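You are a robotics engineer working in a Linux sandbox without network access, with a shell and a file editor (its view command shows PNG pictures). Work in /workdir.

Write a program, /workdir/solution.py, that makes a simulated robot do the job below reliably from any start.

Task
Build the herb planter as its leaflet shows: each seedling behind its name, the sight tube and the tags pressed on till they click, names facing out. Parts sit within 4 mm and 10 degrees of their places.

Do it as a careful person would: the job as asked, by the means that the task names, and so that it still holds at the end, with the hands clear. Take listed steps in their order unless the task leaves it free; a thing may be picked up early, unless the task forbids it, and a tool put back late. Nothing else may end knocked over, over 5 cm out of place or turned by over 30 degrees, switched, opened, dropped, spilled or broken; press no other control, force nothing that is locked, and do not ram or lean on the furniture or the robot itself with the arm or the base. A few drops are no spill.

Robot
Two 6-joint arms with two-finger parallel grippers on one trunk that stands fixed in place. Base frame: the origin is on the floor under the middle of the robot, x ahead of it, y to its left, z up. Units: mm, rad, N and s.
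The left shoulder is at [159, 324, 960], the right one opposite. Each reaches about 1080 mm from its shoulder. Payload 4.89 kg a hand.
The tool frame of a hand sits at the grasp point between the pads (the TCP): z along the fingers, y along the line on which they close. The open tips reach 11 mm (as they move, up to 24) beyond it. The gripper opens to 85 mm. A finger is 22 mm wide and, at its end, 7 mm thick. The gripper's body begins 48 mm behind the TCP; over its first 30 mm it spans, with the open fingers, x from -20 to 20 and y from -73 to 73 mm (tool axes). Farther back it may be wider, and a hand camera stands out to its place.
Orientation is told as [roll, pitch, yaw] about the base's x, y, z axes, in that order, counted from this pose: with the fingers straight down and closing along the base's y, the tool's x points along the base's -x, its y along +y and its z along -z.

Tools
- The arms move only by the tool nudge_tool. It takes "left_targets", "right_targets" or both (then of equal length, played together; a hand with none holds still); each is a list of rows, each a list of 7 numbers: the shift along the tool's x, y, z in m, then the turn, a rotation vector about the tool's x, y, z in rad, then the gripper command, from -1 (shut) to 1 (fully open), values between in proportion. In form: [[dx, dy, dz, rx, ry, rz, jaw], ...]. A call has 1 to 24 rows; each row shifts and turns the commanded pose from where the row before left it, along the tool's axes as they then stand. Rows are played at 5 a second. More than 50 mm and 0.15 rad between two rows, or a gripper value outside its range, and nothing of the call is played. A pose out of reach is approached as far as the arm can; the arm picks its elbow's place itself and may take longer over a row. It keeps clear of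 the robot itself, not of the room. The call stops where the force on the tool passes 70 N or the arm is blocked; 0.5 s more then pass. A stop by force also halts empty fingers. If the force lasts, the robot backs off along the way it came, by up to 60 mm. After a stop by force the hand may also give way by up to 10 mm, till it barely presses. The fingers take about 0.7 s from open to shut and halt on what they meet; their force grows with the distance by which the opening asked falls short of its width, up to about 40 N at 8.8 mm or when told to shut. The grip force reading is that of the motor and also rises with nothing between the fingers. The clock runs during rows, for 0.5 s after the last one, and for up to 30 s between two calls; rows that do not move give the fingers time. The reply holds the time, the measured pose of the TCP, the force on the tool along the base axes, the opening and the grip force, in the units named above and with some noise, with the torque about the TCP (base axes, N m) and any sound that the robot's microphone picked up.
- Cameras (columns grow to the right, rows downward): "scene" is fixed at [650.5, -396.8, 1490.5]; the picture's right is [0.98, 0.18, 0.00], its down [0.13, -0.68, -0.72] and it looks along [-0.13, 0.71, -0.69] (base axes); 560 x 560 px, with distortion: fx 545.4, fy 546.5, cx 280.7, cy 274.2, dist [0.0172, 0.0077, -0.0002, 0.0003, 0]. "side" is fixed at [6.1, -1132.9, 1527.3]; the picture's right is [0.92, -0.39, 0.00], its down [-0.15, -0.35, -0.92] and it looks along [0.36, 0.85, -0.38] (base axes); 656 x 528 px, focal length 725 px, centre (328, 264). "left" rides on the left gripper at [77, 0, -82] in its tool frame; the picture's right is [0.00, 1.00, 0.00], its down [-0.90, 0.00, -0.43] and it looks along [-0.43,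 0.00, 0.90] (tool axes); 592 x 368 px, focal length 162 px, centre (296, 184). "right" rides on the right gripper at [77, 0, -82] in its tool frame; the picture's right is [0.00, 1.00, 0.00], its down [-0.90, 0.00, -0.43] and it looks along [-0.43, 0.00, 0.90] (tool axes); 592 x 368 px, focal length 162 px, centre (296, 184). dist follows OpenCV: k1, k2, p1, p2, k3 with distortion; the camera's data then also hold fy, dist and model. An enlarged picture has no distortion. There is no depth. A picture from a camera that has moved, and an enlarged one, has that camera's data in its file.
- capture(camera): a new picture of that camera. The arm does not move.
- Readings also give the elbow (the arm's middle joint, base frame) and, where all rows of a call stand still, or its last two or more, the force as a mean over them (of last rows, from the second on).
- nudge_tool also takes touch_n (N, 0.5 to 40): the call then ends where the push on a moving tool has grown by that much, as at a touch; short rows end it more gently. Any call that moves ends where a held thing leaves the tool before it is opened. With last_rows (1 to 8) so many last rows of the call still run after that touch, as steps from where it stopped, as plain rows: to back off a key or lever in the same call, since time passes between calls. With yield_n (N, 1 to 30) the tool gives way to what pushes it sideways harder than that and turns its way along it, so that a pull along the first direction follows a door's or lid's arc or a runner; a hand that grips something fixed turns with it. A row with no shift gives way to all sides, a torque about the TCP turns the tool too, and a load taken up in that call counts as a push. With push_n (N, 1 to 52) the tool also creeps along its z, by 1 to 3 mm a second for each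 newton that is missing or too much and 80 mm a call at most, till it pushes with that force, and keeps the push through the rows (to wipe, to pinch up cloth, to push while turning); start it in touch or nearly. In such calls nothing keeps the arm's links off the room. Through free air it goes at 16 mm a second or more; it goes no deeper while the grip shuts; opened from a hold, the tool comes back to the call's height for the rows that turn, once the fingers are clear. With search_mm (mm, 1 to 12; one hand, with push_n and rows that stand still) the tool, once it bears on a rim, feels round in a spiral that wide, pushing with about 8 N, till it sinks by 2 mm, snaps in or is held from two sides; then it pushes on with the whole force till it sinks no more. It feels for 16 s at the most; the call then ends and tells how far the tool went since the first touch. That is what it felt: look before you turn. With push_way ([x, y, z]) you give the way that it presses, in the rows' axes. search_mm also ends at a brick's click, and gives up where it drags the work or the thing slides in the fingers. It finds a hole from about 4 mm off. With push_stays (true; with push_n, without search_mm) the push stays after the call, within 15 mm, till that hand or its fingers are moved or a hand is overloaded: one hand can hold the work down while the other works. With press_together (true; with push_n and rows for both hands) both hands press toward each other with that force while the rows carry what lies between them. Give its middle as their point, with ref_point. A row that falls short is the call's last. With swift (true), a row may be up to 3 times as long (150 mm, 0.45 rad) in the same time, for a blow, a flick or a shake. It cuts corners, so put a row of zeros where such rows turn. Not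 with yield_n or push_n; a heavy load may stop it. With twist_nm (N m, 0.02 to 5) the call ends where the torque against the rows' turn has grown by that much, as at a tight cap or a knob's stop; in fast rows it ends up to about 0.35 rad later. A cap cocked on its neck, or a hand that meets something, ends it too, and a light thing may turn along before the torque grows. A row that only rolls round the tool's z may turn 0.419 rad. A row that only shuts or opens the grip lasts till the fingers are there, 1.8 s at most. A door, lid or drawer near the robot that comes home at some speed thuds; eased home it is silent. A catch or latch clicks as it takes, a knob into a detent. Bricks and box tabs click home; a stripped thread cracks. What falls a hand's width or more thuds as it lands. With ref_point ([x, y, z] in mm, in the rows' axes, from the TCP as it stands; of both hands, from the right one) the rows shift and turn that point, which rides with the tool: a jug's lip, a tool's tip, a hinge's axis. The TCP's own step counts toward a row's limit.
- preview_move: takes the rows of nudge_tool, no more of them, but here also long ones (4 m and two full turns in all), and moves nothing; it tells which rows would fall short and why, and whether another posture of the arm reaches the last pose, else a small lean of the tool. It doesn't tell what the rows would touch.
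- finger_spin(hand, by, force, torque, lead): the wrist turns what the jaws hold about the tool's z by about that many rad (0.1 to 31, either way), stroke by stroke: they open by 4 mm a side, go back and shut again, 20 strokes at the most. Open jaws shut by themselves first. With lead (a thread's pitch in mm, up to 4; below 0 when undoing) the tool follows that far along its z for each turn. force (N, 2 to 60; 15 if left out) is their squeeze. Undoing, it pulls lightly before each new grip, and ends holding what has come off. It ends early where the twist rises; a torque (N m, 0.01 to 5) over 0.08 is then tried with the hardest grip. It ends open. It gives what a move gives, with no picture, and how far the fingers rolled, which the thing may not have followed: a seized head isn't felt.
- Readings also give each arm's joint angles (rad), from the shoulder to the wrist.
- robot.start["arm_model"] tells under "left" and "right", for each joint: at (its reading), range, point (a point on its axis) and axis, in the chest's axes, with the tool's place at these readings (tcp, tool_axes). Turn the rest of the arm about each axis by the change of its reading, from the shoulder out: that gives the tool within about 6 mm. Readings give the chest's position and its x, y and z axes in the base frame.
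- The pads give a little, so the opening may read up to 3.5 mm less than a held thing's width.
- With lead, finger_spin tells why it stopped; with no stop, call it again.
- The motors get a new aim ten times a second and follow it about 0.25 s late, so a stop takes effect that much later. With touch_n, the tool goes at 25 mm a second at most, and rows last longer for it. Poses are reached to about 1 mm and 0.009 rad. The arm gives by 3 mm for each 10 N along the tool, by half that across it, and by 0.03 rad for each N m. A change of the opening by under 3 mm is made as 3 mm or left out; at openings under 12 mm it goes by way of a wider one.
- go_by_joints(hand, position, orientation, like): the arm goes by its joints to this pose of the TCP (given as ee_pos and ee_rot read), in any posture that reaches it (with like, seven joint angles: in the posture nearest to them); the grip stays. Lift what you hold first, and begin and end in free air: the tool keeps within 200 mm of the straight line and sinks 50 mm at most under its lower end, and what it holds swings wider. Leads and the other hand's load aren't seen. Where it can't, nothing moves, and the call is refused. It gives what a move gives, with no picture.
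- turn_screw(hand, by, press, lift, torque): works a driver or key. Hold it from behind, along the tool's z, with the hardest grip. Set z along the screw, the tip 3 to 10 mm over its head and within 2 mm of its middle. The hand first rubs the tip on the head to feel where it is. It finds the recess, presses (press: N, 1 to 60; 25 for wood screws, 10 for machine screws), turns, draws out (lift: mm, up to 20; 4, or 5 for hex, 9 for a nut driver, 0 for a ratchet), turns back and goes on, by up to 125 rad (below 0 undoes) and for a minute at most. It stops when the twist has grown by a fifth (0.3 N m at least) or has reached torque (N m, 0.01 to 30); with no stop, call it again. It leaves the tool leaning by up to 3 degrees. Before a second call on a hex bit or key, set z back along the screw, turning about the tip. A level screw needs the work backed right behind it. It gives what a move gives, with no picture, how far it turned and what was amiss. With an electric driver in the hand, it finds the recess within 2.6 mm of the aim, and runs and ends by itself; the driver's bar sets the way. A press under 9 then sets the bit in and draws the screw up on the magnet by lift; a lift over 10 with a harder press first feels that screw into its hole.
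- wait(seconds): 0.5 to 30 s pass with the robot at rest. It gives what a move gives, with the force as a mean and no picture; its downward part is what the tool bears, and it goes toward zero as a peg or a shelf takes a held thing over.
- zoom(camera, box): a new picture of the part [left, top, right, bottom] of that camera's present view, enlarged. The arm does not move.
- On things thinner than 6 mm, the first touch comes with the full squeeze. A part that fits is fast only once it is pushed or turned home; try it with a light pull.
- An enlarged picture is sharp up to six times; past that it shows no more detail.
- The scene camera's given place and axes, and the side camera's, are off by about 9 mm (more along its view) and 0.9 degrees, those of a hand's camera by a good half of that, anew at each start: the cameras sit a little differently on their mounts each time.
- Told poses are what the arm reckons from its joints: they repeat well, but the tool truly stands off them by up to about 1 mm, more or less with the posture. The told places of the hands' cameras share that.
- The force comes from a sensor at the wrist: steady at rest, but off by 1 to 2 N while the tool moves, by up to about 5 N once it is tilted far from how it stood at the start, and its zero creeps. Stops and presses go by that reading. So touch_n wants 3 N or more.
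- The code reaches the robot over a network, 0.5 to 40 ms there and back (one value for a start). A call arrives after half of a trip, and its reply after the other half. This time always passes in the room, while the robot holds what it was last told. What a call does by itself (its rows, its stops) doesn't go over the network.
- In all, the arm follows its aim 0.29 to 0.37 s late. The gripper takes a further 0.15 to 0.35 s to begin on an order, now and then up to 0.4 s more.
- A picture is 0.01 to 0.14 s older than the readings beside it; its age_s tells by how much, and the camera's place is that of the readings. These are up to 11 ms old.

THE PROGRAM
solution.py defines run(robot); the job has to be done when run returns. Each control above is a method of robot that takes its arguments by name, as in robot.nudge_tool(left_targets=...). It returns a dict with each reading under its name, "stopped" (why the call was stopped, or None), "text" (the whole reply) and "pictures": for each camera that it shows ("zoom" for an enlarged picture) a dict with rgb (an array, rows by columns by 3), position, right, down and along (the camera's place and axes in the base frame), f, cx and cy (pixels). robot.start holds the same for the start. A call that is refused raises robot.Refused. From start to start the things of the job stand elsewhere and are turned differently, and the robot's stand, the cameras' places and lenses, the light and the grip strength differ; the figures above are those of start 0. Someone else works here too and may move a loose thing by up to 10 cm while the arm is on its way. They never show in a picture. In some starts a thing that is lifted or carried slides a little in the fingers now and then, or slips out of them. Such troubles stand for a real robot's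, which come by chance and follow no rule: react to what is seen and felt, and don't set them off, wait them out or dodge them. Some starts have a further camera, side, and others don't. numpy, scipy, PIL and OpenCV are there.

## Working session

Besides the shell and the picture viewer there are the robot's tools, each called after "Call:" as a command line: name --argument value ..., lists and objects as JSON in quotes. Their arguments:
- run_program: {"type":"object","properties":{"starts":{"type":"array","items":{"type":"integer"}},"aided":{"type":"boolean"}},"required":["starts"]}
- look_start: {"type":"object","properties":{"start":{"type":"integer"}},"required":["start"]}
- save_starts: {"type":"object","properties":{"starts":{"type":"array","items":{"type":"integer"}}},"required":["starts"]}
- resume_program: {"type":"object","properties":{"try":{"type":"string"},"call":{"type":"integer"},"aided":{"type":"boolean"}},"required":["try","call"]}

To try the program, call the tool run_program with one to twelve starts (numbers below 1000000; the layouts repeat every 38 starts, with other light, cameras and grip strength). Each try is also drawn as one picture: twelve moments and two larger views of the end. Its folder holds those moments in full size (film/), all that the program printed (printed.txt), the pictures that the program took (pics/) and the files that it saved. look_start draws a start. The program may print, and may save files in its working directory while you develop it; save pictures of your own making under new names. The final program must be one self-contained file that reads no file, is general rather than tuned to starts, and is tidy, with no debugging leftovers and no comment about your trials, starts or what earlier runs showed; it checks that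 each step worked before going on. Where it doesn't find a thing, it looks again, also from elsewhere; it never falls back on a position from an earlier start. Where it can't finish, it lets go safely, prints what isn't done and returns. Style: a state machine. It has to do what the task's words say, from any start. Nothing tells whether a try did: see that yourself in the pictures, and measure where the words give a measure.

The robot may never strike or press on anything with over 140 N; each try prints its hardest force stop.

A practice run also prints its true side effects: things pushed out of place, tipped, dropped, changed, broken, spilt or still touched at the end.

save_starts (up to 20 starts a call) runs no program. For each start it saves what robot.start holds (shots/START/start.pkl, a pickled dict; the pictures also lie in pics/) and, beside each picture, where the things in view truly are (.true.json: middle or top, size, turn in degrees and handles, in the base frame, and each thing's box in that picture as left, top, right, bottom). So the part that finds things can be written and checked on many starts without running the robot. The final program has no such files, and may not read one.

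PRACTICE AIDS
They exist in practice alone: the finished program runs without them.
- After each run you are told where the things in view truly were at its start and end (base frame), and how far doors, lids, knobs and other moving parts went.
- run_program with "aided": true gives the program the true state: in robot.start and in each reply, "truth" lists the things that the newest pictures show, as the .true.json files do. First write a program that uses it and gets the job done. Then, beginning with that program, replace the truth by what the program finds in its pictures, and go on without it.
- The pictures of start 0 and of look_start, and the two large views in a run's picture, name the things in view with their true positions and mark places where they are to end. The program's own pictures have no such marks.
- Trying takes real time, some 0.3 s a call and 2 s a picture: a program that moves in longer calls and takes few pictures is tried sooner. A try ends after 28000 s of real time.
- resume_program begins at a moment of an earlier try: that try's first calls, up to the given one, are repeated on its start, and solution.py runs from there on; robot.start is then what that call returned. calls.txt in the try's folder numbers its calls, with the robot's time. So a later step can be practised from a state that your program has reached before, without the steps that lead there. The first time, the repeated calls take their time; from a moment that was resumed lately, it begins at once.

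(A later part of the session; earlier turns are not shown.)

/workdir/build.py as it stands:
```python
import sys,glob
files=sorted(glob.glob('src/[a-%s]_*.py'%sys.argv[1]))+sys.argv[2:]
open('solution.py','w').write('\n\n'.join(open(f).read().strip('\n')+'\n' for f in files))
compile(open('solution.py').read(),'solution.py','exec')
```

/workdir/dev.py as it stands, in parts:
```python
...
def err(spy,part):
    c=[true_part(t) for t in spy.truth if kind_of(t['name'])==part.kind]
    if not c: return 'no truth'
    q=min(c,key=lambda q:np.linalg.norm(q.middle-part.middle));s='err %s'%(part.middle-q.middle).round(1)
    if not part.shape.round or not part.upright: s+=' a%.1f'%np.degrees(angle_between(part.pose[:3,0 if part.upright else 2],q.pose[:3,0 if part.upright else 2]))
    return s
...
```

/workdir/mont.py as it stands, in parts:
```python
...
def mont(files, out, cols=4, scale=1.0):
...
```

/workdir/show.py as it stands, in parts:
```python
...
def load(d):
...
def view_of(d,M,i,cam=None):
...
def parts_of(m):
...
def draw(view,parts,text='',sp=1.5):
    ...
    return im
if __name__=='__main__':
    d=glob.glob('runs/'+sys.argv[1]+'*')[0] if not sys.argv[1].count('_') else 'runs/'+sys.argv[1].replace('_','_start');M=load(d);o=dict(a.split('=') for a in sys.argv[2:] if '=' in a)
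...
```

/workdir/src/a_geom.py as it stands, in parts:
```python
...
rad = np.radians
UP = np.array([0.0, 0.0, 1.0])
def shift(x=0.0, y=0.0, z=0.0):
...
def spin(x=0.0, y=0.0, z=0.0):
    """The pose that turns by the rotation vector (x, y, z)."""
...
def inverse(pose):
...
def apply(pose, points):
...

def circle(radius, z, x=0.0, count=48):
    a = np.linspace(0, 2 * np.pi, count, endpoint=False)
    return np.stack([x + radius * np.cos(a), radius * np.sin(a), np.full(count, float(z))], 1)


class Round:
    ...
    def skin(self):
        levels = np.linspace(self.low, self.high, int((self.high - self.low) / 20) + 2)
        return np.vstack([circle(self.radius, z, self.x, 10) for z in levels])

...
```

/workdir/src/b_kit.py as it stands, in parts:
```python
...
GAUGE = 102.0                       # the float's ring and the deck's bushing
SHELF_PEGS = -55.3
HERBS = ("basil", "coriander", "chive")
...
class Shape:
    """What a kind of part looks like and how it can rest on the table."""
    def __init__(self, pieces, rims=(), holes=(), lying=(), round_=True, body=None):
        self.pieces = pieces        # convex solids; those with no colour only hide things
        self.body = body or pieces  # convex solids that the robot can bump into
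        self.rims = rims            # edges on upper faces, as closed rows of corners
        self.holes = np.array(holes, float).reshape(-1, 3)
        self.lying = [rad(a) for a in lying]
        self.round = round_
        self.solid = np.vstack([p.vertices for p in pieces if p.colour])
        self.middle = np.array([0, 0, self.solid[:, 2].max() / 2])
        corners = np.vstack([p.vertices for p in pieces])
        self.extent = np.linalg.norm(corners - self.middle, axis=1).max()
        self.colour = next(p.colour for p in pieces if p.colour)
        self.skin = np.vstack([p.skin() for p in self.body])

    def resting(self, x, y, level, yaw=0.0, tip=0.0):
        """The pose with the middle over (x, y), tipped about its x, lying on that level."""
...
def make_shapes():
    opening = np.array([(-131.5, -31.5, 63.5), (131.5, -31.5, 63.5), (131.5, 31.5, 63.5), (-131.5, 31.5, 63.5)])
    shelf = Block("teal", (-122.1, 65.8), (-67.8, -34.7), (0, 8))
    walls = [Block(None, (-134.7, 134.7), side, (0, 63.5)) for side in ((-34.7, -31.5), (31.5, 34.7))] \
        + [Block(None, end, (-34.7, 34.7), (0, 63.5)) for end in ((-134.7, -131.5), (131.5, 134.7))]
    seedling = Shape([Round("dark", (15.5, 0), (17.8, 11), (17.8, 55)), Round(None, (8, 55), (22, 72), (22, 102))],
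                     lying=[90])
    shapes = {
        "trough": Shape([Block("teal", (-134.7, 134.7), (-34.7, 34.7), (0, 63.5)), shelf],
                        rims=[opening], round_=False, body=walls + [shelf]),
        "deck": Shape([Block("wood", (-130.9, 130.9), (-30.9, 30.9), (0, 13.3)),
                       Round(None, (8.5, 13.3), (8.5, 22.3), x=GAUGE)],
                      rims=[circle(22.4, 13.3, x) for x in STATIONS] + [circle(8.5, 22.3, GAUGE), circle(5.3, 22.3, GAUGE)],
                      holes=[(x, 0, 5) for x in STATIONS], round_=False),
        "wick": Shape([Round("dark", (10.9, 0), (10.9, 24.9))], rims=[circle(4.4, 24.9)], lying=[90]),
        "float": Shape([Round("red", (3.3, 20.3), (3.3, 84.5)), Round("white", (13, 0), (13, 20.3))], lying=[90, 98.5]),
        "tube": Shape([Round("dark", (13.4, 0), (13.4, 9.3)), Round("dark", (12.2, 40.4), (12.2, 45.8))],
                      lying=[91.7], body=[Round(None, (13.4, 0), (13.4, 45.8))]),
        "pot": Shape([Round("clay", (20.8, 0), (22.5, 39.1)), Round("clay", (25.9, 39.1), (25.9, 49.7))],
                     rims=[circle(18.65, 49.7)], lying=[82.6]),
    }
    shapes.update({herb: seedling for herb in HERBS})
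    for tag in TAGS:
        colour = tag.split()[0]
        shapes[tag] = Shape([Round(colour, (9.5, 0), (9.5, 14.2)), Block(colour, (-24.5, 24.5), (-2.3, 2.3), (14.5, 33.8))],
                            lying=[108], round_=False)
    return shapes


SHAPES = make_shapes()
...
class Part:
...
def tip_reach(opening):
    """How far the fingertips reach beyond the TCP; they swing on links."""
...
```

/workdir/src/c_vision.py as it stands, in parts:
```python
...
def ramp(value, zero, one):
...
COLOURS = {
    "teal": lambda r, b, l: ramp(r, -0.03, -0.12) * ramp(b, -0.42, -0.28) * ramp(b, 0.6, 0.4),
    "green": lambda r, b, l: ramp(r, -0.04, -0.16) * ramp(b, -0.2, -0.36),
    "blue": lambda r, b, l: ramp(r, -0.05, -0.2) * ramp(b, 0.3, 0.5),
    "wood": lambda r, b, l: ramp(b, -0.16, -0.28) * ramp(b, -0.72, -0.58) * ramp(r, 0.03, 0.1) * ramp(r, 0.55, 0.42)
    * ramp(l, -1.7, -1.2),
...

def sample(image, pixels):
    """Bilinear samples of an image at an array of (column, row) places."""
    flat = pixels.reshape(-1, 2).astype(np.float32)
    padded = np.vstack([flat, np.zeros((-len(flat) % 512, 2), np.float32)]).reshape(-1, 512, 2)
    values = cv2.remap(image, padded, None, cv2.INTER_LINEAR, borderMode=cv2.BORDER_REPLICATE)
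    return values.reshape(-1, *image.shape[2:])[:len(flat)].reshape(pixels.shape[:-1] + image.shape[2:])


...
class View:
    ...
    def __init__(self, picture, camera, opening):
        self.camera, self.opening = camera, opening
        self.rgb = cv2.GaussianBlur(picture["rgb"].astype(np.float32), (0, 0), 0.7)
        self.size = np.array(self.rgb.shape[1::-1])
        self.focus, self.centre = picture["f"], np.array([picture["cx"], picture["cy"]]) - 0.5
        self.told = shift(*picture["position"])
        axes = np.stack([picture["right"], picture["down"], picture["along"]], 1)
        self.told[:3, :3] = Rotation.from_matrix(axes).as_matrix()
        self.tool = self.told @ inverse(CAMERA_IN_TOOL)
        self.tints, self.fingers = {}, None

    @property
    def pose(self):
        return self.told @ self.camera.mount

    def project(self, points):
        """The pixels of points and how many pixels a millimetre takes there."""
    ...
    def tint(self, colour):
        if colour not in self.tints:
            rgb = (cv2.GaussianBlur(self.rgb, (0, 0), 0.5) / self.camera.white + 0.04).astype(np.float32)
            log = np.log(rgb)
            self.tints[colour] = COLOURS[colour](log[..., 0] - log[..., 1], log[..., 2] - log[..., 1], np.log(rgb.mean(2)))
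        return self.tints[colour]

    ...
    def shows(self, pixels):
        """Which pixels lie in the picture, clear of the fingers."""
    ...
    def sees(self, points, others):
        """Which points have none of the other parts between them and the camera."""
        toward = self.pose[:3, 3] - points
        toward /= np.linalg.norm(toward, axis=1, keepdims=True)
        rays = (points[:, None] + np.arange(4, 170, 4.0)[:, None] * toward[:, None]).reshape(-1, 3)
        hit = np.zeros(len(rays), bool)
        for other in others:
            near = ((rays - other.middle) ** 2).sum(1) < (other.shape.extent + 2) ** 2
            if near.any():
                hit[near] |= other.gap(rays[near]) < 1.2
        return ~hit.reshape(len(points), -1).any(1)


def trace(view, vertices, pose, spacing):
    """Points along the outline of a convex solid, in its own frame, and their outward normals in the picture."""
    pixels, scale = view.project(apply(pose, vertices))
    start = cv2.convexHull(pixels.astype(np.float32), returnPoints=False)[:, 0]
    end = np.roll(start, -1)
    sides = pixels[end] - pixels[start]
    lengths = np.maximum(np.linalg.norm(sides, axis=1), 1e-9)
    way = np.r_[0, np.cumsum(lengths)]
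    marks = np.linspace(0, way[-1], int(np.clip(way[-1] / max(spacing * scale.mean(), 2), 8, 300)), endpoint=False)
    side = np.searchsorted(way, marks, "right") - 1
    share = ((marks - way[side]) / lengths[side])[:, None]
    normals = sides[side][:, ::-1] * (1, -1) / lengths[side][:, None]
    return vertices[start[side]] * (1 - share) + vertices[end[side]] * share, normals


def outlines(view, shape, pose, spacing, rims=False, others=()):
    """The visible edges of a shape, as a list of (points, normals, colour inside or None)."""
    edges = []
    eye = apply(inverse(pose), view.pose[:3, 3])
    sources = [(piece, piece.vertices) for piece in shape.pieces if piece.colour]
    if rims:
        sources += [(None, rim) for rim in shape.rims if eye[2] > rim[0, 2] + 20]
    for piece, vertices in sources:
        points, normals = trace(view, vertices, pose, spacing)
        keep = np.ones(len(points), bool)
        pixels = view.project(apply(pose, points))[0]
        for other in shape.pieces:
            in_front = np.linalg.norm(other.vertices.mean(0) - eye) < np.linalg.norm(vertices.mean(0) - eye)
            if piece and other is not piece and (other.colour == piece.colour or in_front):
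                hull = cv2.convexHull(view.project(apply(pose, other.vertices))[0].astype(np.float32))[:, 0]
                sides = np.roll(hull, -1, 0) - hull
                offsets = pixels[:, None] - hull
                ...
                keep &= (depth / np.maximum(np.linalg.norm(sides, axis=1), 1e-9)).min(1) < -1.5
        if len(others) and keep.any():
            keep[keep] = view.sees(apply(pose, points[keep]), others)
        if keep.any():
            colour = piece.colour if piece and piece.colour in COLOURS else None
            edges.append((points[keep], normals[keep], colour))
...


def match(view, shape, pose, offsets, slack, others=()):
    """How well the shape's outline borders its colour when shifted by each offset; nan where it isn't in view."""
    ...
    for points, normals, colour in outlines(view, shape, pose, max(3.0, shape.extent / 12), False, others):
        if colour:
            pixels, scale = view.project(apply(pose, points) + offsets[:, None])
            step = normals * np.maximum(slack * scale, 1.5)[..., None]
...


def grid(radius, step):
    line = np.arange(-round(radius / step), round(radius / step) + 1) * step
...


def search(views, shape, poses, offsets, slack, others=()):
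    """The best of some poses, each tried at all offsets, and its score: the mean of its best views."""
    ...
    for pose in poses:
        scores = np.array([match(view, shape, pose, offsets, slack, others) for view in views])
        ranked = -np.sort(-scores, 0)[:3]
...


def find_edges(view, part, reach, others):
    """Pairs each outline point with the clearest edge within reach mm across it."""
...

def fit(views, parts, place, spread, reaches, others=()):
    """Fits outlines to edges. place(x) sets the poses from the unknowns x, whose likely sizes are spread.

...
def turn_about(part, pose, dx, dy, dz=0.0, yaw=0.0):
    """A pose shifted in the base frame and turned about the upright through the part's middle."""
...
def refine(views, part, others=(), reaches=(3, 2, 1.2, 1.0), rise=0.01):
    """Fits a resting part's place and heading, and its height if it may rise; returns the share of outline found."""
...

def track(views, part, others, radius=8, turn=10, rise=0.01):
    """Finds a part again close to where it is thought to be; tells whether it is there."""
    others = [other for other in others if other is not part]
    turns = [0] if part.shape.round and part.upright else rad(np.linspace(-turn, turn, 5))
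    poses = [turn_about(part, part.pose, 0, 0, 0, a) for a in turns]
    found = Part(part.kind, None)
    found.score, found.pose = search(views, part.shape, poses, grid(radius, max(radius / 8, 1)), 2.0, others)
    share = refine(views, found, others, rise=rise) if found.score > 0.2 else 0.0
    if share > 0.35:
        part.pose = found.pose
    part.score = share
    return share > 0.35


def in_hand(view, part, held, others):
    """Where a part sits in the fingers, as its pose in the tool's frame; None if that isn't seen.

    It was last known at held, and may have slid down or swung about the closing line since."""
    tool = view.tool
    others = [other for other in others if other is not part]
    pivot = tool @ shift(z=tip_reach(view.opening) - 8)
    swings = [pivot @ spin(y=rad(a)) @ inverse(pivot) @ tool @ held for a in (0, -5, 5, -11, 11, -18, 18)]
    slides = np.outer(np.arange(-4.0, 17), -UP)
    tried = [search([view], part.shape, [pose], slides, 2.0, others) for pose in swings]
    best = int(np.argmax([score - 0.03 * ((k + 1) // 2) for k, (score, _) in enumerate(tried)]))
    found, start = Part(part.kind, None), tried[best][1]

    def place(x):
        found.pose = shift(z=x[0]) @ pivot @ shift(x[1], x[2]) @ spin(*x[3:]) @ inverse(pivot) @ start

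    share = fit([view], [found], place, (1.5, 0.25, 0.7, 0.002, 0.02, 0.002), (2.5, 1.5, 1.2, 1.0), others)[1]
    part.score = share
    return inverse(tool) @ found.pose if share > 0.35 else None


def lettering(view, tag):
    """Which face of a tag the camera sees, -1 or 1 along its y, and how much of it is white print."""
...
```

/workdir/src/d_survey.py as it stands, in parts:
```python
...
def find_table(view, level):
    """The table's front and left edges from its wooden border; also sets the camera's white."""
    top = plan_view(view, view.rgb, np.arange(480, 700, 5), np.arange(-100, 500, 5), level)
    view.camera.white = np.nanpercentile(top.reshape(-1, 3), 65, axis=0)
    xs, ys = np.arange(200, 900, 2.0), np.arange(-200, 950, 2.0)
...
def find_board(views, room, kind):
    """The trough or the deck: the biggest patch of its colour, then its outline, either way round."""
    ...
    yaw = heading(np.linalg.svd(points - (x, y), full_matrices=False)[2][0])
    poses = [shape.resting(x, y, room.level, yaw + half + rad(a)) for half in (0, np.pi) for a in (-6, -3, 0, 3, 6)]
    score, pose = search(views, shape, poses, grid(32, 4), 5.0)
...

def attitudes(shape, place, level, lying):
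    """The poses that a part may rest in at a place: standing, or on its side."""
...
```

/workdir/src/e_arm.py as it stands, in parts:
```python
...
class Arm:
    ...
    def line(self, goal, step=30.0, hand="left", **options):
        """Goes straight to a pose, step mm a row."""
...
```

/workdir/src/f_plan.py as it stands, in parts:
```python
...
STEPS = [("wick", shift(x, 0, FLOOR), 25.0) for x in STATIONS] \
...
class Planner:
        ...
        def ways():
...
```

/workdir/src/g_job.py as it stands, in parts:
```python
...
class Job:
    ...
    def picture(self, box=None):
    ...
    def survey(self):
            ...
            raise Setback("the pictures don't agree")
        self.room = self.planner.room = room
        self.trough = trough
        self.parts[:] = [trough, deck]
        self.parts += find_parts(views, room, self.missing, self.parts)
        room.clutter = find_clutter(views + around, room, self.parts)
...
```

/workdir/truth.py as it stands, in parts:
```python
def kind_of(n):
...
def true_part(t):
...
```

View /workdir/v/a.png

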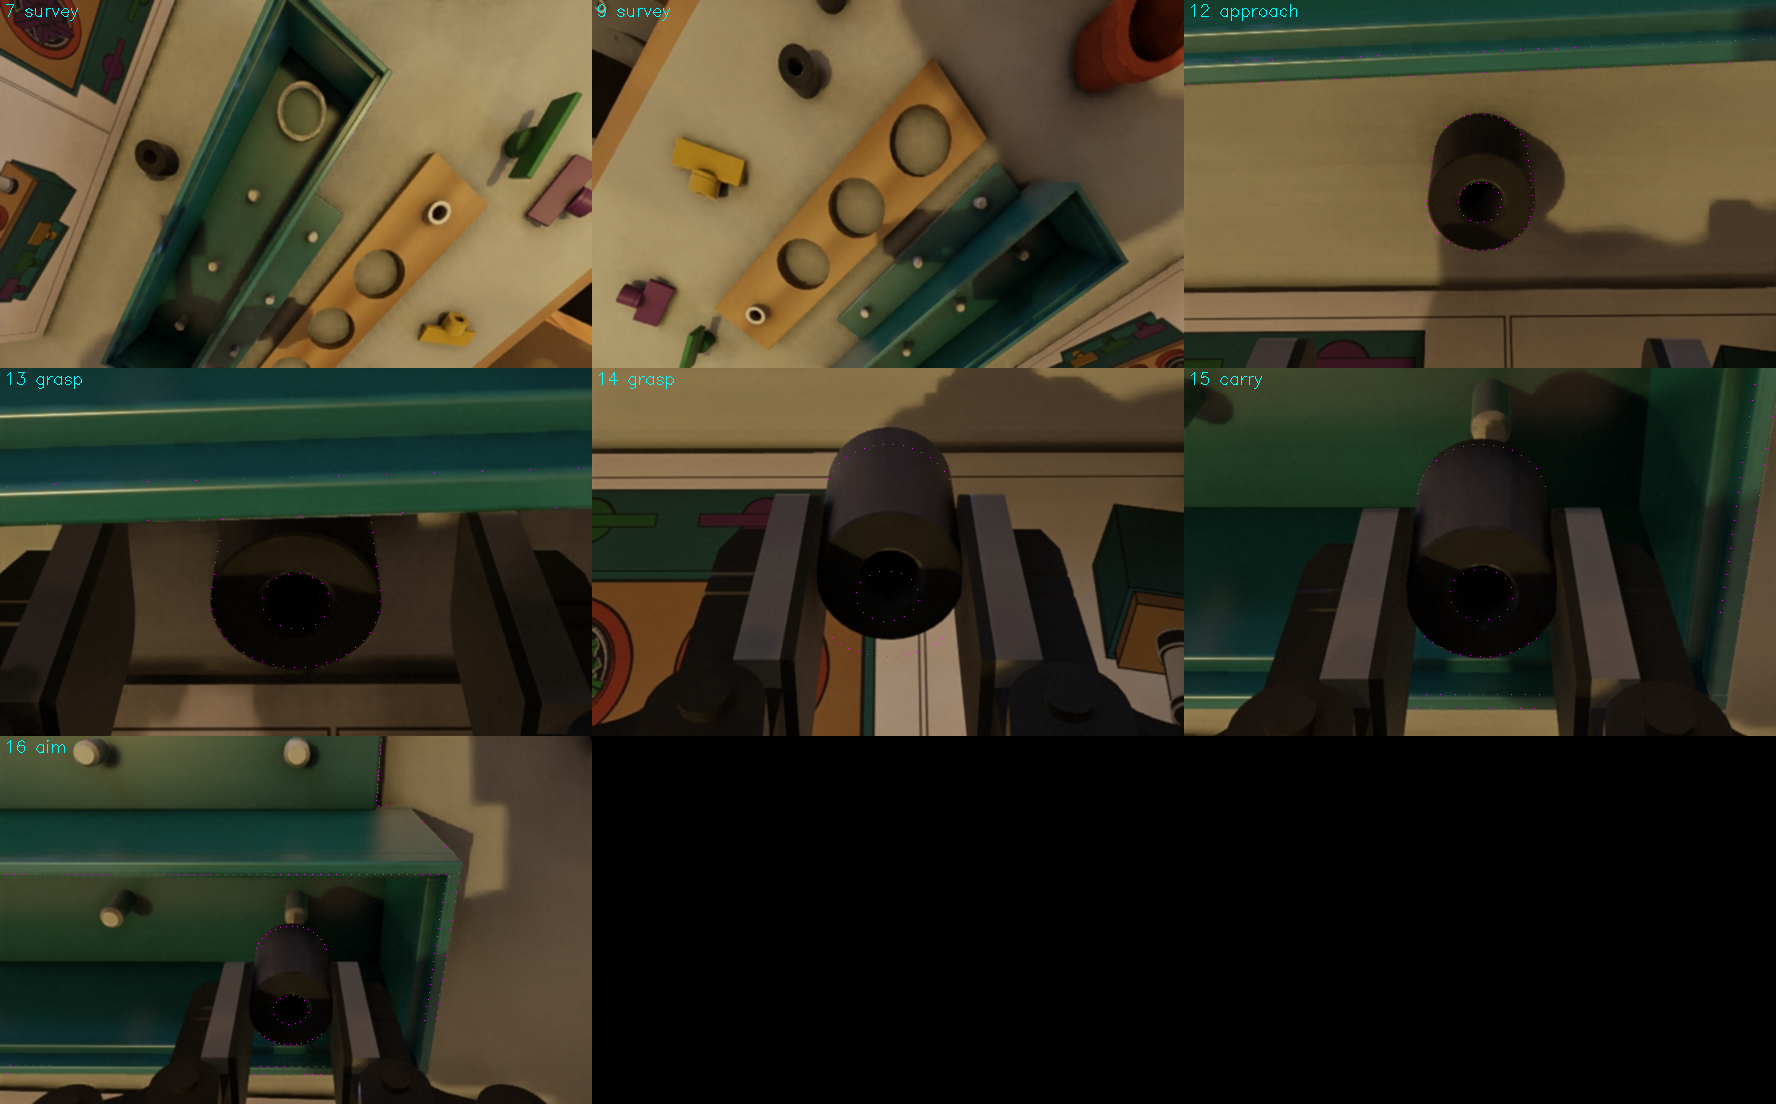

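```bash
cd /workdir && python3 - <<'EOF'
s=open('/workdir/src/a_geom.py').read()
s=s.replace('''def circle(radius, z, x=0.0, count=48):
    a = np.linspace(0, 2 * np.pi, count, endpoint=False)
    return np.stack([x + radius * np.cos(a), radius * np.sin(a), np.full(count, float(z))], 1)''','''def circle(radius, z, x=0.0, y=0.0, count=48):
    a = np.linspace(0, 2 * np.pi, count, endpoint=False)
    return np.stack([x + radius * np.cos(a), y + radius * np.sin(a), np.full(count, float(z))], 1)''')
s=s.replace('circle(self.radius, z, self.x, 10)','circle(self.radius, z, self.x, count=10)')
open('/workdir/src/a_geom.py','w').write(s)

s=open('/workdir/src/b_kit.py').read()
s=s.replace("self.rims = rims            # edges on upper faces, as closed rows of corners","self.rims = rims            # further convex outlines that show from above, by their corners")
s=s.replace('''    seedling = Shape(''','''    pegs = [np.vstack([circle(3.8, foot, x, y), circle(3.8, top - 0.9, x, y), circle(2.9, top, x, y)])
            for x in STATIONS for y, foot, top in ((0, 7.8, 25), (SHELF_PEGS, 8, 20))]
    pegs += [peg[-48:] for peg in pegs] + [circle(13.6, 14, GAUGE), circle(17, 14, GAUGE)]
    seedling = Shape(''')
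s=s.replace('rims=[opening], round_','rims=[opening, *pegs], round_')
s=s.replace('rims=[circle(4.4, 24.9)]','rims=[circle(4.4, 24.9), circle(10.9, 24.9)]')
s=s.replace('rims=[circle(18.65, 49.7)]','rims=[circle(18.65, 49.7), circle(25.9, 49.7)]')
open('/workdir/src/b_kit.py','w').write(s)

s=open('/workdir/src/c_vision.py').read()
s=s.replace('''        self.tints, self.fingers = {}, None
''','''        self.tints, self.fingers = {}, None

    @functools.cached_property
    def log(self):
        return np.log(cv2.GaussianBlur(self.rgb, (0, 0), 0.5) / self.camera.white + 0.04).astype(np.float32)
''')
s=s.replace('''            rgb = (cv2.GaussianBlur(self.rgb, (0, 0), 0.5) / self.camera.white + 0.04).astype(np.float32)
            log = np.log(rgb)
            self.tints[colour] = COLOURS[colour](log[..., 0] - log[..., 1], log[..., 2] - log[..., 1], np.log(rgb.mean(2)))
''','''            red, green, blue = self.log.transpose(2, 0, 1)
            self.tints[colour] = COLOURS[colour](red - green, blue - green, np.log(np.exp(self.log).mean(2)))
''')
s=s.replace('''"""Which points have none of the other parts between them and the camera."""''','''"""Which points have none of some parts between them and the camera."""''')
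s=s.replace('int(np.clip(way[-1] / max(spacing * scale.mean(), 2), 8, 300))','int(np.clip(way[-1] / max(spacing * scale.mean(), 2), 16, 300))')
s=s.replace('''        if len(others) and keep.any():
            keep[keep] = view.sees(apply(pose, points[keep]), others)
''','''        screens = [*others, Part("trough", pose)] if shape is SHAPES["trough"] and not piece else others
        keep &= ((pixels > -60) & (pixels < view.size + 60)).all(1) | (not rims)
        if len(screens) and keep.any():
            keep[keep] = view.sees(apply(pose, points[keep]), screens)
''')
s=s.replace('''def grid(radius, step):''','''def sharpness(view, shape, pose, offsets, slack, others=()):
    """Like match, but finer: the share of all of the shape's edges that lie on an edge in the picture."""
    total, seen = np.zeros(len(offsets)), np.zeros(len(offsets))
    for points, normals, colour in outlines(view, shape, pose, min(3.0, shape.extent / 15), True, others):
        pixels, scale = view.project(apply(pose, points) + offsets[:, None])
        step = normals * np.maximum(slack * scale, 1.2)[..., None]
        visible = view.shows(pixels + step) & view.shows(pixels - step)
        edge = ramp(np.linalg.norm(sample(view.log, pixels + step) - sample(view.log, pixels - step), axis=2), 0.08, 0.5)
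        if colour:
            edge *= 0.2 + 0.8 * sample(view.tint(colour), pixels - 2.5 * step)
        total += (edge * visible).sum(1)
        seen += visible.sum(1)
    return np.where(seen >= 12, total / np.maximum(seen, max(0.8 * seen.max(), 1)), np.nan)


def grid(radius, step):''')
s=s.replace('''        scores = np.array([match(view, shape, pose, offsets, slack, others) for view in views])''','''        scores = np.array([(match if slack > 1 else sharpness)(view, shape, pose, offsets, slack, others) for view in views])''')
a=s.index('        if colour:\n            tint = sample(view.tint(colour), line)');b=s.index('def fit(')
s=s[:a]+'''        contrast = slope / (np.linalg.norm(profile[:, 8:-4] + profile[:, 4:-8], axis=2) / 2 + 0.15)
        border = np.ones(slope.shape)
        if colour:
            tint = sample(view.tint(colour), line)
            border = np.clip(tint[:, :-12] - tint[:, 12:] if reach > 1.5 else 0.3 + tint[:, :-12], 0.02, 1)
        peak = np.zeros(slope.shape, bool)
        peak[:, 1:-1] = (slope[:, 1:-1] >= slope[:, :-2]) & (slope[:, 1:-1] > slope[:, 2:])
        merit = np.sqrt(contrast) * border * peak * view.shows(line[:, 6:-6]) * (1 - 0.3 * np.abs(steps[6:-6]) / steps[-7])
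        rows, index = np.arange(len(points)), np.clip(merit.argmax(1), 1, slope.shape[1] - 2)
        before, top, after = (slope[rows, index + k] for k in (-1, 0, 1))
        fine = np.clip((before - after) / (2 * np.minimum(before - 2 * top + after, -1e-6)), -0.5, 0.5)
        targets = pixels + normals * (steps[6:-6][index] + fine / 2)[:, None]
        weights = ramp(contrast[rows, index], 0.025, 0.12) * ramp(border[rows, index], 0.05, 0.5) * (merit.max(1) > 0)
        found.append((points, normals, targets, weights, np.full(len(points), colour is not None)))
    return [np.concatenate(column) for column in zip(*found)]


'''+s[b:]
a=s.index('def track(');b=s.index('def lettering(')
s=s[:a]+'''def track(views, part, others, radius=8, turn=10, rise=0.01):
    """Finds a part again close to where it is thought to be; tells whether it is there."""
    others = [other for other in others if other is not part]
    count = 0 if part.shape.round and part.upright else int(np.ceil(rad(turn) * part.shape.extent / 1.5))
    poses = [turn_about(part, part.pose, 0, 0, 0, rad(turn) * k / max(count, 1)) for k in range(-count, count + 1)]
    found = Part(part.kind, search(views, part.shape, poses, grid(radius, 0.8), 0.8, others)[1])
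    refine(views, found, others, (1.3, 1.0, 0.8), rise)
    part.score = search(views, part.shape, [found.pose], np.zeros((1, 3)), 0.8, others)[0]
    if part.score > SEEN:
        part.pose = found.pose
    return part.score > SEEN


def in_hand(view, part, held, others):
    """Where a part sits in the fingers, as its pose in the tool's frame; None if that isn't seen.

    It was last known at held, and may have slid down or swung about the closing line since."""
    tool = view.tool
    others = [other for other in others if other is not part]
    pivot = tool @ shift(z=tip_reach(view.opening) - 8)
    angles = np.array([0, -3, 3, -6, 6, -10, 10, -15, 15, -20, 20])
    slides = np.array([side * tool[:3, 1] - depth * UP for side in (0, -0.8, 0.8) for depth in np.arange(-4.0, 17)])
    tried = [search([view], part.shape, [pivot @ spin(y=rad(a)) @ inverse(pivot) @ tool @ held], slides, 0.8, others)
             for a in angles]
    start = tried[np.argmax([score for score, _ in tried] - 0.03 * np.sqrt(np.abs(angles)))][1]
    found = Part(part.kind, None)

    def place(x):
        found.pose = shift(z=x[0]) @ pivot @ shift(x[1], x[2]) @ spin(*x[3:]) @ inverse(pivot) @ start

    fit([view], [found], place, (1.5, 0.25, 0.7, 0.002, 0.02, 0.002), (1.3, 1.0, 0.8), others)
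    part.score = search([view], part.shape, [found.pose], np.zeros((1, 3)), 0.8, others)[0]
    return inverse(tool) @ found.pose if part.score > SEEN else None


'''+s[b:]
s=s.replace('''def sample(image''','''SEEN = 0.3      # a part is there if this share of its edges shows


def sample(image''').replace('}\n\n\nSEEN','}\nSEEN')
open('/workdir/src/c_vision.py','w').write(s)
s=open('/workdir/src/d_survey.py').read()
s=s.replace('''np.arange(-100, 500, 5), level)
    view.camera.white''','''np.arange(-100, 500, 5), level)
    view.camera.white''')
open('/workdir/src/d_survey.py','w').write(s)
EOF
cat > replay.py <<'EOF'
# python3 replay.py RUN [i ...]: re-runs track / in_hand on the recorded pictures
exec(open('show.py').read().split("if __name__")[0])
import time
d='runs/'+sys.argv[1].replace('_','_start');M=load(d);ims=[]
def err(m,part):
    c=[true_part(t) for t in m['truth'] if kind_of(t['name'])==part.kind]
    if not c: return 'no truth'
    q=min(c,key=lambda q:np.linalg.norm(q.middle-part.middle));return 'err %s'%(part.middle-q.middle).round(1)
for i in [int(a) for a in sys.argv[2:] if a.isdigit()]:
    m=M[i];v=view_of(d,M,i);ps=parts_of(m);p=ps[m['part']];t=time.time()
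    if m['state']=='aim':
        k=len(m['seated']);kind=STEPS[k][0];idx={"tube": 4, "pot": 4, **{herb: 6 + k for k, herb in enumerate(HERBS)}}.get(kind)
        p=ps[0] if idx is None else ps[m['seated'][idx]];b=p.middle;track([v],p,ps,6,2)
    elif m['held'] is not None:
        b=p.middle;h=in_hand(v,p,m['held'],ps)
        if h is not None: p.pose=v.tool@h
    else: b=p.middle;track([v],p,ps)
    print(i,m['state'],p.kind,'%.2f'%p.score,(p.middle-b).round(1),err(m,p),'t%.1f'%(time.time()-t))
    ims.append(draw(v,ps,'%d %s'%(i,m['state']),.7))
mont(ims,'v/a.png',3)
EOF
python3 replay.py 010_7 12 13 14 15 16; python3 t_survey.py 15 18 27
```

```text
12 approach wick 0.97 [-0.1  0.3  0. ] err [-0.1  0.1 -0.8] t0.1
13 grasp wick 0.95 [0.2 0.  0. ] err [ 0.1  0.1 -0.8] t0.1
14 grasp wick 0.83 [ 0.1  0.2 -4.1] err [ 2.8  0.1 -4.7] t0.1
15 carry wick 0.89 [ 0.5  0.  -0.6] err [ 3.6  0.3 -4.7] t0.1
16 aim trough 0.89 [0.1 0.2 0. ] err [ 0.8 -0.7 -0.3] t0.3
start15 room 305.0 726.0 295.0 734.0 lvl 739.6 share 0.85 dhe [ 0.1 -1.1 -0.2 -0.1  0.3  0.1] sc 0.93 0.88 [220. 188. 136.]
     tro:0.93/2.0 dec:0.88/1.2 wic:0.77/1.7 pot:0.85/1.3 bas:0.81/1.8 wic:0.75/1.4 pot:0.93/1.9 cor:0.65/2.1 wic:0.87/1.7 pot:0.95/1.9 chi:0.80/1.6 flo:0.87/2.0 pur:0.61/1.8 gre:0.95/2.2 yel:0.84/1.4 tub:0.70/2.2 t15 [('bas', [0.71, 0.0, 0.0]), ('chi', [0.0, 0.33, 0.01]), ('cor', [0.0, 0.87, 0.49])]
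start18 room 437.0 694.0 445.0 682.0 lvl 740.3 share 0.81 dhe [ 0.9 -0.5 -0.1 -0.4  0.  -0.3] sc 0.70 0.98 [194. 163. 123.]
     tro:0.70/1.1 dec:0.98/0.5 wic:0.96/0.9 pot:0.89/0.5 bas:0.73/1.2 wic:0.84/1.1 pot:0.98/0.7 cor:0.72/1.3 wic:0.96/98.4!!! pot:0.99/0.9 chi:0.74/0.9 flo:0.79/0.5 pur:0.92/1.2 gre:0.96/1.0 yel:0.83/1.4 tub:0.61/0.2 t15 [('chi', [0.0, 0.25, 0.0]), ('bas', [0.58, 0.0, 0.0]), ('cor', [0.0, 0.82, 0.42])]
start27 room 291.0 798.0 295.0 784.0 lvl 740.2 share 0.84 dhe [-0.3 -0.5 -0.4 -0.1  0.1 -0.1] sc 0.86 0.97 [168. 144. 104.]
     tro:0.86/1.0 dec:0.97/0.8/180d!!! wic:0.81/0.8 pot:0.93/0.5 bas:0.83/1.0 wic:0.72/0.7 pot:0.88/0.6 cor:0.78/0.3 wic:0.75/0.6 pot:0.91/0.6 chi:0.87/0.6 flo:0.91/0.3 pur:0.97/1.1 gre:0.73/0.9 yel:0.64/0.6 tub:0.78/0.2 t9 [('chi', [0.0, 0.31, 0.03]), ('bas', [0.63, 0.0, 0.0]), ('cor', [0.0, 0.81, 0.58])]
```

```bash
cd /workdir && python3 - <<'EOF'
s=open('/workdir/src/d_survey.py').read()
a=s.index('    poses = [shape.resting(x, y, room.level, yaw + half');b=s.index('def attitudes(')
s=s[:a]+'''    ways = []
    for half in (0, np.pi):
        poses = [shape.resting(x, y, room.level, yaw + half + rad(a)) for a in (-6, -3, 0, 3, 6)]
        score, pose = search(views, shape, poses, grid(32, 4), 5.0)
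        way = Part(kind, pose)
        refine(views, way, (), (6, 4, 2.5, 1.3, 1.0))
        way.score = score + evidence(views, way)
        if score > 0.35:
            ways.append(way)
    return max(ways, key=lambda way: way.score, default=None)


'''+s[b:]
open('/workdir/src/d_survey.py','w').write(s)
s=open('/workdir/src/c_vision.py').read()
s=s.replace('''def find_edges(''','''def evidence(views, part, others=()):
    """The share of a part's edges that the pictures show where its pose puts them."""
    return search(views, part.shape, [part.pose], np.zeros((1, 3)), 0.8, others)[0]


def find_edges(''')
s=s.replace('search(views, part.shape, [found.pose], np.zeros((1, 3)), 0.8, others)[0]','evidence(views, found, others)')
s=s.replace('search([view], part.shape, [found.pose], np.zeros((1, 3)), 0.8, others)[0]','evidence([view], found, others)')
s=s.replace('SEEN = 0.3 ','SEEN = 0.4 ')
open('/workdir/src/c_vision.py','w').write(s)
s=open('/workdir/src/g_job.py').read()
s=s.replace('''        self.room = self.planner.room = room
        self.trough = trough
        self.parts[:] = [trough, deck]
''','''        self.room = self.planner.room = room
        self.trough = trough
        self.parts[:] = filter(None, [trough, find_board(views, room, "deck")])
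''')
open('/workdir/src/g_job.py','w').write(s)
EOF
python3 build.py g truth.py dev.py
```

```text
(no output)
```

Call:
run_program --starts '[7,31]' --aided true

```text
start 7: the program ran to its end; ended at 376 s after 271 calls; force stops 0; side effects: hp deck is still touched; picture: runs/011_start7/film.png
truly, at the start (base frame, mm): planter trough middle [673.0, 305.0, 772.0], turned -88.0 degrees; planter deck middle [569.0, 295.0, 751.0], turned -90.0 degrees; felt wick middle [485.0, 356.0, 753.0], turned 10.0 degrees; herb pot middle [615.0, 516.0, 765.0], turned 107.0 degrees; basil seedling middle [644.0, 62.0, 791.0], turned 169.0 degrees; felt wick middle [763.0, 289.0, 753.0], turned 100.0 degrees; herb pot middle [459.0, 487.0, 765.0], turned 175.0 degrees; coriander seedling middle [708.0, 103.0, 791.0], turned -75.0 degrees; felt wick middle [467.0, 403.0, 753.0], turned -53.0 degrees; herb pot middle [451.0, 571.0, 765.0], turned 85.0 degrees; chive seedling middle [614.0, -23.0, 791.0], turned -81.0 degrees; water float middle [636.0, 585.0, 783.0], turned -22.0 degrees; purple name tag middle [489.0, 120.0, 748.0], turned 99.0 degrees; green name tag middle [549.0, 120.0, 757.0], turned -72.0 degrees; yellow name tag middle [472.0, 257.0, 748.0], turned -151.0 degrees; sight tube middle [526.0, 499.0, 763.0], turned -102.0 degrees
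truly, at the end (base frame, mm): planter trough middle [673.0, 305.0, 772.0], turned -88.0 degrees; planter deck middle [690.0, 305.0, 871.0], turned -88.0 degrees; felt wick middle [691.0, 267.0, 760.0], turned 16.0 degrees; herb pot middle [615.0, 516.0, 765.0], turned 107.0 degrees; basil seedling middle [644.0, 62.0, 791.0], turned 169.0 degrees; felt wick middle [686.0, 399.0, 760.0], turned 131.0 degrees; herb pot middle [459.0, 487.0, 765.0], turned 175.0 degrees; coriander seedling middle [708.0, 103.0, 791.0], turned -75.0 degrees; felt wick middle [689.0, 333.0, 760.0], turned -111.0 degrees; herb pot middle [451.0, 571.0, 765.0], turned 85.0 degrees; chive seedling middle [614.0, -23.0, 791.0], turned -81.0 degrees; water float middle [694.0, 203.0, 790.0], turned -110.0 degrees; purple name tag middle [489.0, 120.0, 748.0], turned 99.0 degrees; green name tag middle [549.0, 120.0, 757.0], turned -72.0 degrees; yellow name tag middle [472.0, 257.0, 748.0], turned -151.0 degrees; sight tube middle [526.0, 499.0, 763.0], turned -102.0 degrees
done 4 real 495 cpu 42

start 31: the program ran to its end; ended at 178 s after 148 calls; force stops 0; side effects: none; picture: runs/011_start31/film.png
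truly, at the start (base frame, mm): planter trough middle [731.0, 245.0, 772.0], turned -90.0 degrees; planter deck middle [619.0, 245.0, 751.0], turned -90.0 degrees; felt wick middle [607.0, 424.0, 753.0], turned 74.0 degrees; herb pot middle [612.0, 545.0, 765.0], turned 69.0 degrees; basil seedling middle [676.0, -54.0, 791.0], turned -119.0 degrees; felt wick middle [813.0, 396.0, 753.0], turned 92.0 degrees; herb pot middle [499.0, 464.0, 765.0], turned 147.0 degrees; coriander seedling middle [770.0, 43.0, 791.0], turned -98.0 degrees; felt wick middle [823.0, 328.0, 753.0], turned -12.0 degrees; herb pot middle [726.0, 478.0, 765.0], turned 59.0 degrees; chive seedling middle [840.0, 14.0, 791.0], turned -103.0 degrees; water float middle [478.0, 297.0, 783.0], turned -94.0 degrees; purple name tag middle [535.0, 100.0, 748.0], turned -81.0 degrees; green name tag middle [558.0, -7.0, 748.0], turned 159.0 degrees; yellow name tag middle [493.0, 205.0, 748.0], turned 115.0 degrees; sight tube middle [654.0, 473.0, 763.0], turned -88.0 degrees
truly, at the end (base frame, mm): planter trough middle [731.0, 245.0, 772.0], turned -90.0 degrees; planter deck middle [619.0, 245.0, 751.0], turned -90.0 degrees; felt wick middle [607.0, 424.0, 753.0], turned 74.0 degrees; herb pot middle [612.0, 545.0, 765.0], turned 69.0 degrees; basil seedling middle [676.0, -54.0, 791.0], turned -119.0 degrees; felt wick middle [813.0, 396.0, 753.0], turned 92.0 degrees; herb pot middle [499.0, 464.0, 765.0], turned 147.0 degrees; coriander seedling middle [770.0, 43.0, 791.0], turned -98.0 degrees; felt wick middle [823.0, 328.0, 753.0], turned -12.0 degrees; herb pot middle [726.0, 478.0, 765.0], turned 59.0 degrees; chive seedling middle [840.0, 14.0, 791.0], turned -103.0 degrees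; water float middle [478.0, 297.0, 783.0], turned -94.0 degrees; purple name tag middle [535.0, 100.0, 748.0], turned -81.0 degrees; green name tag middle [558.0, -7.0, 748.0], turned 159.0 degrees; yellow name tag middle [493.0, 205.0, 748.0], turned 115.0 degrees; sight tube middle [654.0, 473.0, 763.0], turned -88.0 degrees
done 0 real 173 cpu 1
```

```bash
cd /workdir; cut -c1-170 runs/011_start7/log.txt | head -120
```

```text
** 85 s found 16 parts
  room 395.0 634.0 740.0 [795. 286.] mount [1.  3.4 3.5] [-0.36 -0.37  0.1 ] missing []
  plan #67 wick [763. 289.] final tilt 0>0 open 44 merit 8.0
     p12 track wick 0.97 moved [-0.  -0.1  0. ] err [-0.   0.  -0.5]
     p13 track wick 0.97 moved [ 0.2 -0.   0. ] err [ 0.2  0.  -0.5]
     p14 in_hand 0.87 d [-0.   0.1  0.1] [ 0.  -0.1  0. ] y0.1 w19.9 err [ 1.2 -0.3 -1.5]
     p15 in_hand 0.88 d [ 0.  -0.5 -0.2] [-0.  0.  0.] y-0.4 w19.9 err [ 0.9 -0.1 -0.9]
     p16 track trough 0.89 moved [-0.5 -0.1  0. ] err [ 0.2 -0.8 -0. ] a0.1
     #96 {'touch_n': 4} TOUCH [] off [ 0.4 -0.1 -1.3] F [-0.8, -0.3, 1.1] w 20.4
     p17 track wick 0.91 moved [-0.5  0.1 -0.3] err [ 0.1 -0.2  0. ]
** 152 s wick is in place
  plan #100 wick [468. 402.] final tilt 0>0 open 44 merit 7.8
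     p18 track wick 0.80 moved [-0.3  0.2  0. ] err [ 0.3 -0.4 -0.5]
     p19 track wick 0.88 moved [-0.2 -0.3  0. ] err [ 0.  -0.7 -0.5]
     p20 in_hand 0.78 d [-0.  -0.2  0.2] [-0.  -0.1  0. ] y-0.2 w19.6 err [ 0.4 -0.6 -0.8]
     p21 in_hand 0.96 d [0.  0.4 0.6] [ 0. -0. -0.] y0.2 w19.9 err [ 0.7  0.3 -0.7]
     p22 track trough 0.84 moved [0.3 0.4 0. ] err [ 0.6 -0.4 -0. ] a0.4
     #129 {'touch_n': 4} TOUCH [] off [ 0.2 -0.4 -0.9] F [-0.1, 0.0, 0.3] w 19.6
     p23 track wick 0.93 moved [ 0.1 -0.7 -0.7] err [ 0.4 -0.5 -0.4]
** 193 s wick is in place
  plan #133 wick [485. 356.] final tilt 0>0 open 44 merit 7.9
     p24 track wick 0.88 moved [-0.2  0.1  0. ] err [-0.   0.3 -0.5]
     p25 track wick 0.95 moved [-0.1 -0.1  0. ] err [-0.2  0.2 -0.5]
     p26 in_hand 0.87 d [-0.  -0.1 -0.6] [ 0.  -0.1  0. ] y-0.1 w19.3 err [ 0.2 -0.8 -0.1]
     p27 in_hand 0.95 d [-0.   0.   0.1] [ 0.  -0.1 -0. ] y-0.1 w19.3 err [ 0.3 -0.6 -0.4]
     p28 track trough 0.82 moved [ 0.3 -0.3 -0. ] err [ 0.9 -0.7 -0. ] a0.1
     #162 {'touch_n': 4} TOUCH [] off [-0.2 -0.2 -0.8] F [0.1, 0.4, 0.5] w 19.3
     p29 track wick 0.91 moved [-0.5 -0.  -0.3] err [ 0.2 -0.1 -0. ]
** 235 s wick is in place
  plan #166 float [636. 585.] final tilt 23>23 open 29 merit -3.6
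     p30 track float 0.86 moved [ 0.  -0.4 -0. ] err [ 0.3 -0.1 -0.5]
     p31 track float 0.89 moved [-0.3  0.7  0. ] err [-0.   0.5 -0.5]
     p32 in_hand 0.88 d [-0.3  0.2 -1. ] [-0.   0.2  0. ] y0.2 w6.7 err [ 0.   0.3 -0.2]
     p33 in_hand 0.93 d [ 0. -0. -0.] [ 0.   0.1 -0. ] y0.1 w6.7 err [ 0.6  0.4 -0.6]
     p34 track trough 0.97 moved [-0.1  0.2  0. ] err [ 0.8 -0.5 -0. ] a0.1
     #195 {'touch_n': 4} TOUCH [] off [0.4 0.2 0.1] F [0.3, 1.1, 0.4] w 6.7
     p35 track float 0.94 moved [ 0.9  0.1 -0.1] err [0.6 0.2 0.1]
** 277 s float is in place
  plan #199 deck [569. 295.] final tilt 0>0 open 84 merit 6.7
     p36 track deck 0.78 moved [-0.2  0.1  0. ] err [ 0.1 -0.   0.1] a0.1
     p37 track deck 0.16 moved [0. 0. 0.] err [ 18.1 -46.    0.1] a0.9
** 292 s setback in grasp: the deck isn't between the fingers
     p43 track deck 0.17 moved [0. 0. 0.] err [ 18.1 -46.    0.1] a0.9
  plan #247 deck [551. 341.] final tilt 0>0 open 84 merit 7.3
     p44 track deck 0.82 moved [ 0.1 -0.2 -0. ] err [0.4 0.1 0.1] a0.5
     p45 track deck 0.89 moved [-0.1 -0.1  0. ] err [ 0.3 -0.1  0.1] a0.4
     p46 in_hand 0.90 d [ 0.   0.1 -0.7] [-0.  -0.1 -0. ] y0.1 w61.6 err [ 0.6 -0.1 -0.8] a0.0
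     p47 in_hand 0.93 d [-0. -0.  0.] [-0.  0. -0.] y0.1 w61.6 err [ 0.4 -0.2 -0.3] a0.0
     p48 track trough -0.15 moved [0. 0. 0.] err [ 0.7 -0.8 -0. ] a0.1
** 376 s setback in aim: the planter isn't where it was
** 376 s not done: deck, tube, pot, pot, pot, basil, coriander, chive, purple tag, green tag, yellow tag
```

```bash
cd /workdir && cut -c1-170 runs/011_start31/log.txt | head -5; python3 show.py 011_31 0 1 2 raw
```

```text
** 27 s setback in survey: no clear way
** 48 s setback in survey: no clear way
** 70 s setback in survey: no clear way
** 91 s setback in survey: no clear way
** 113 s setback in survey: no clear way
```

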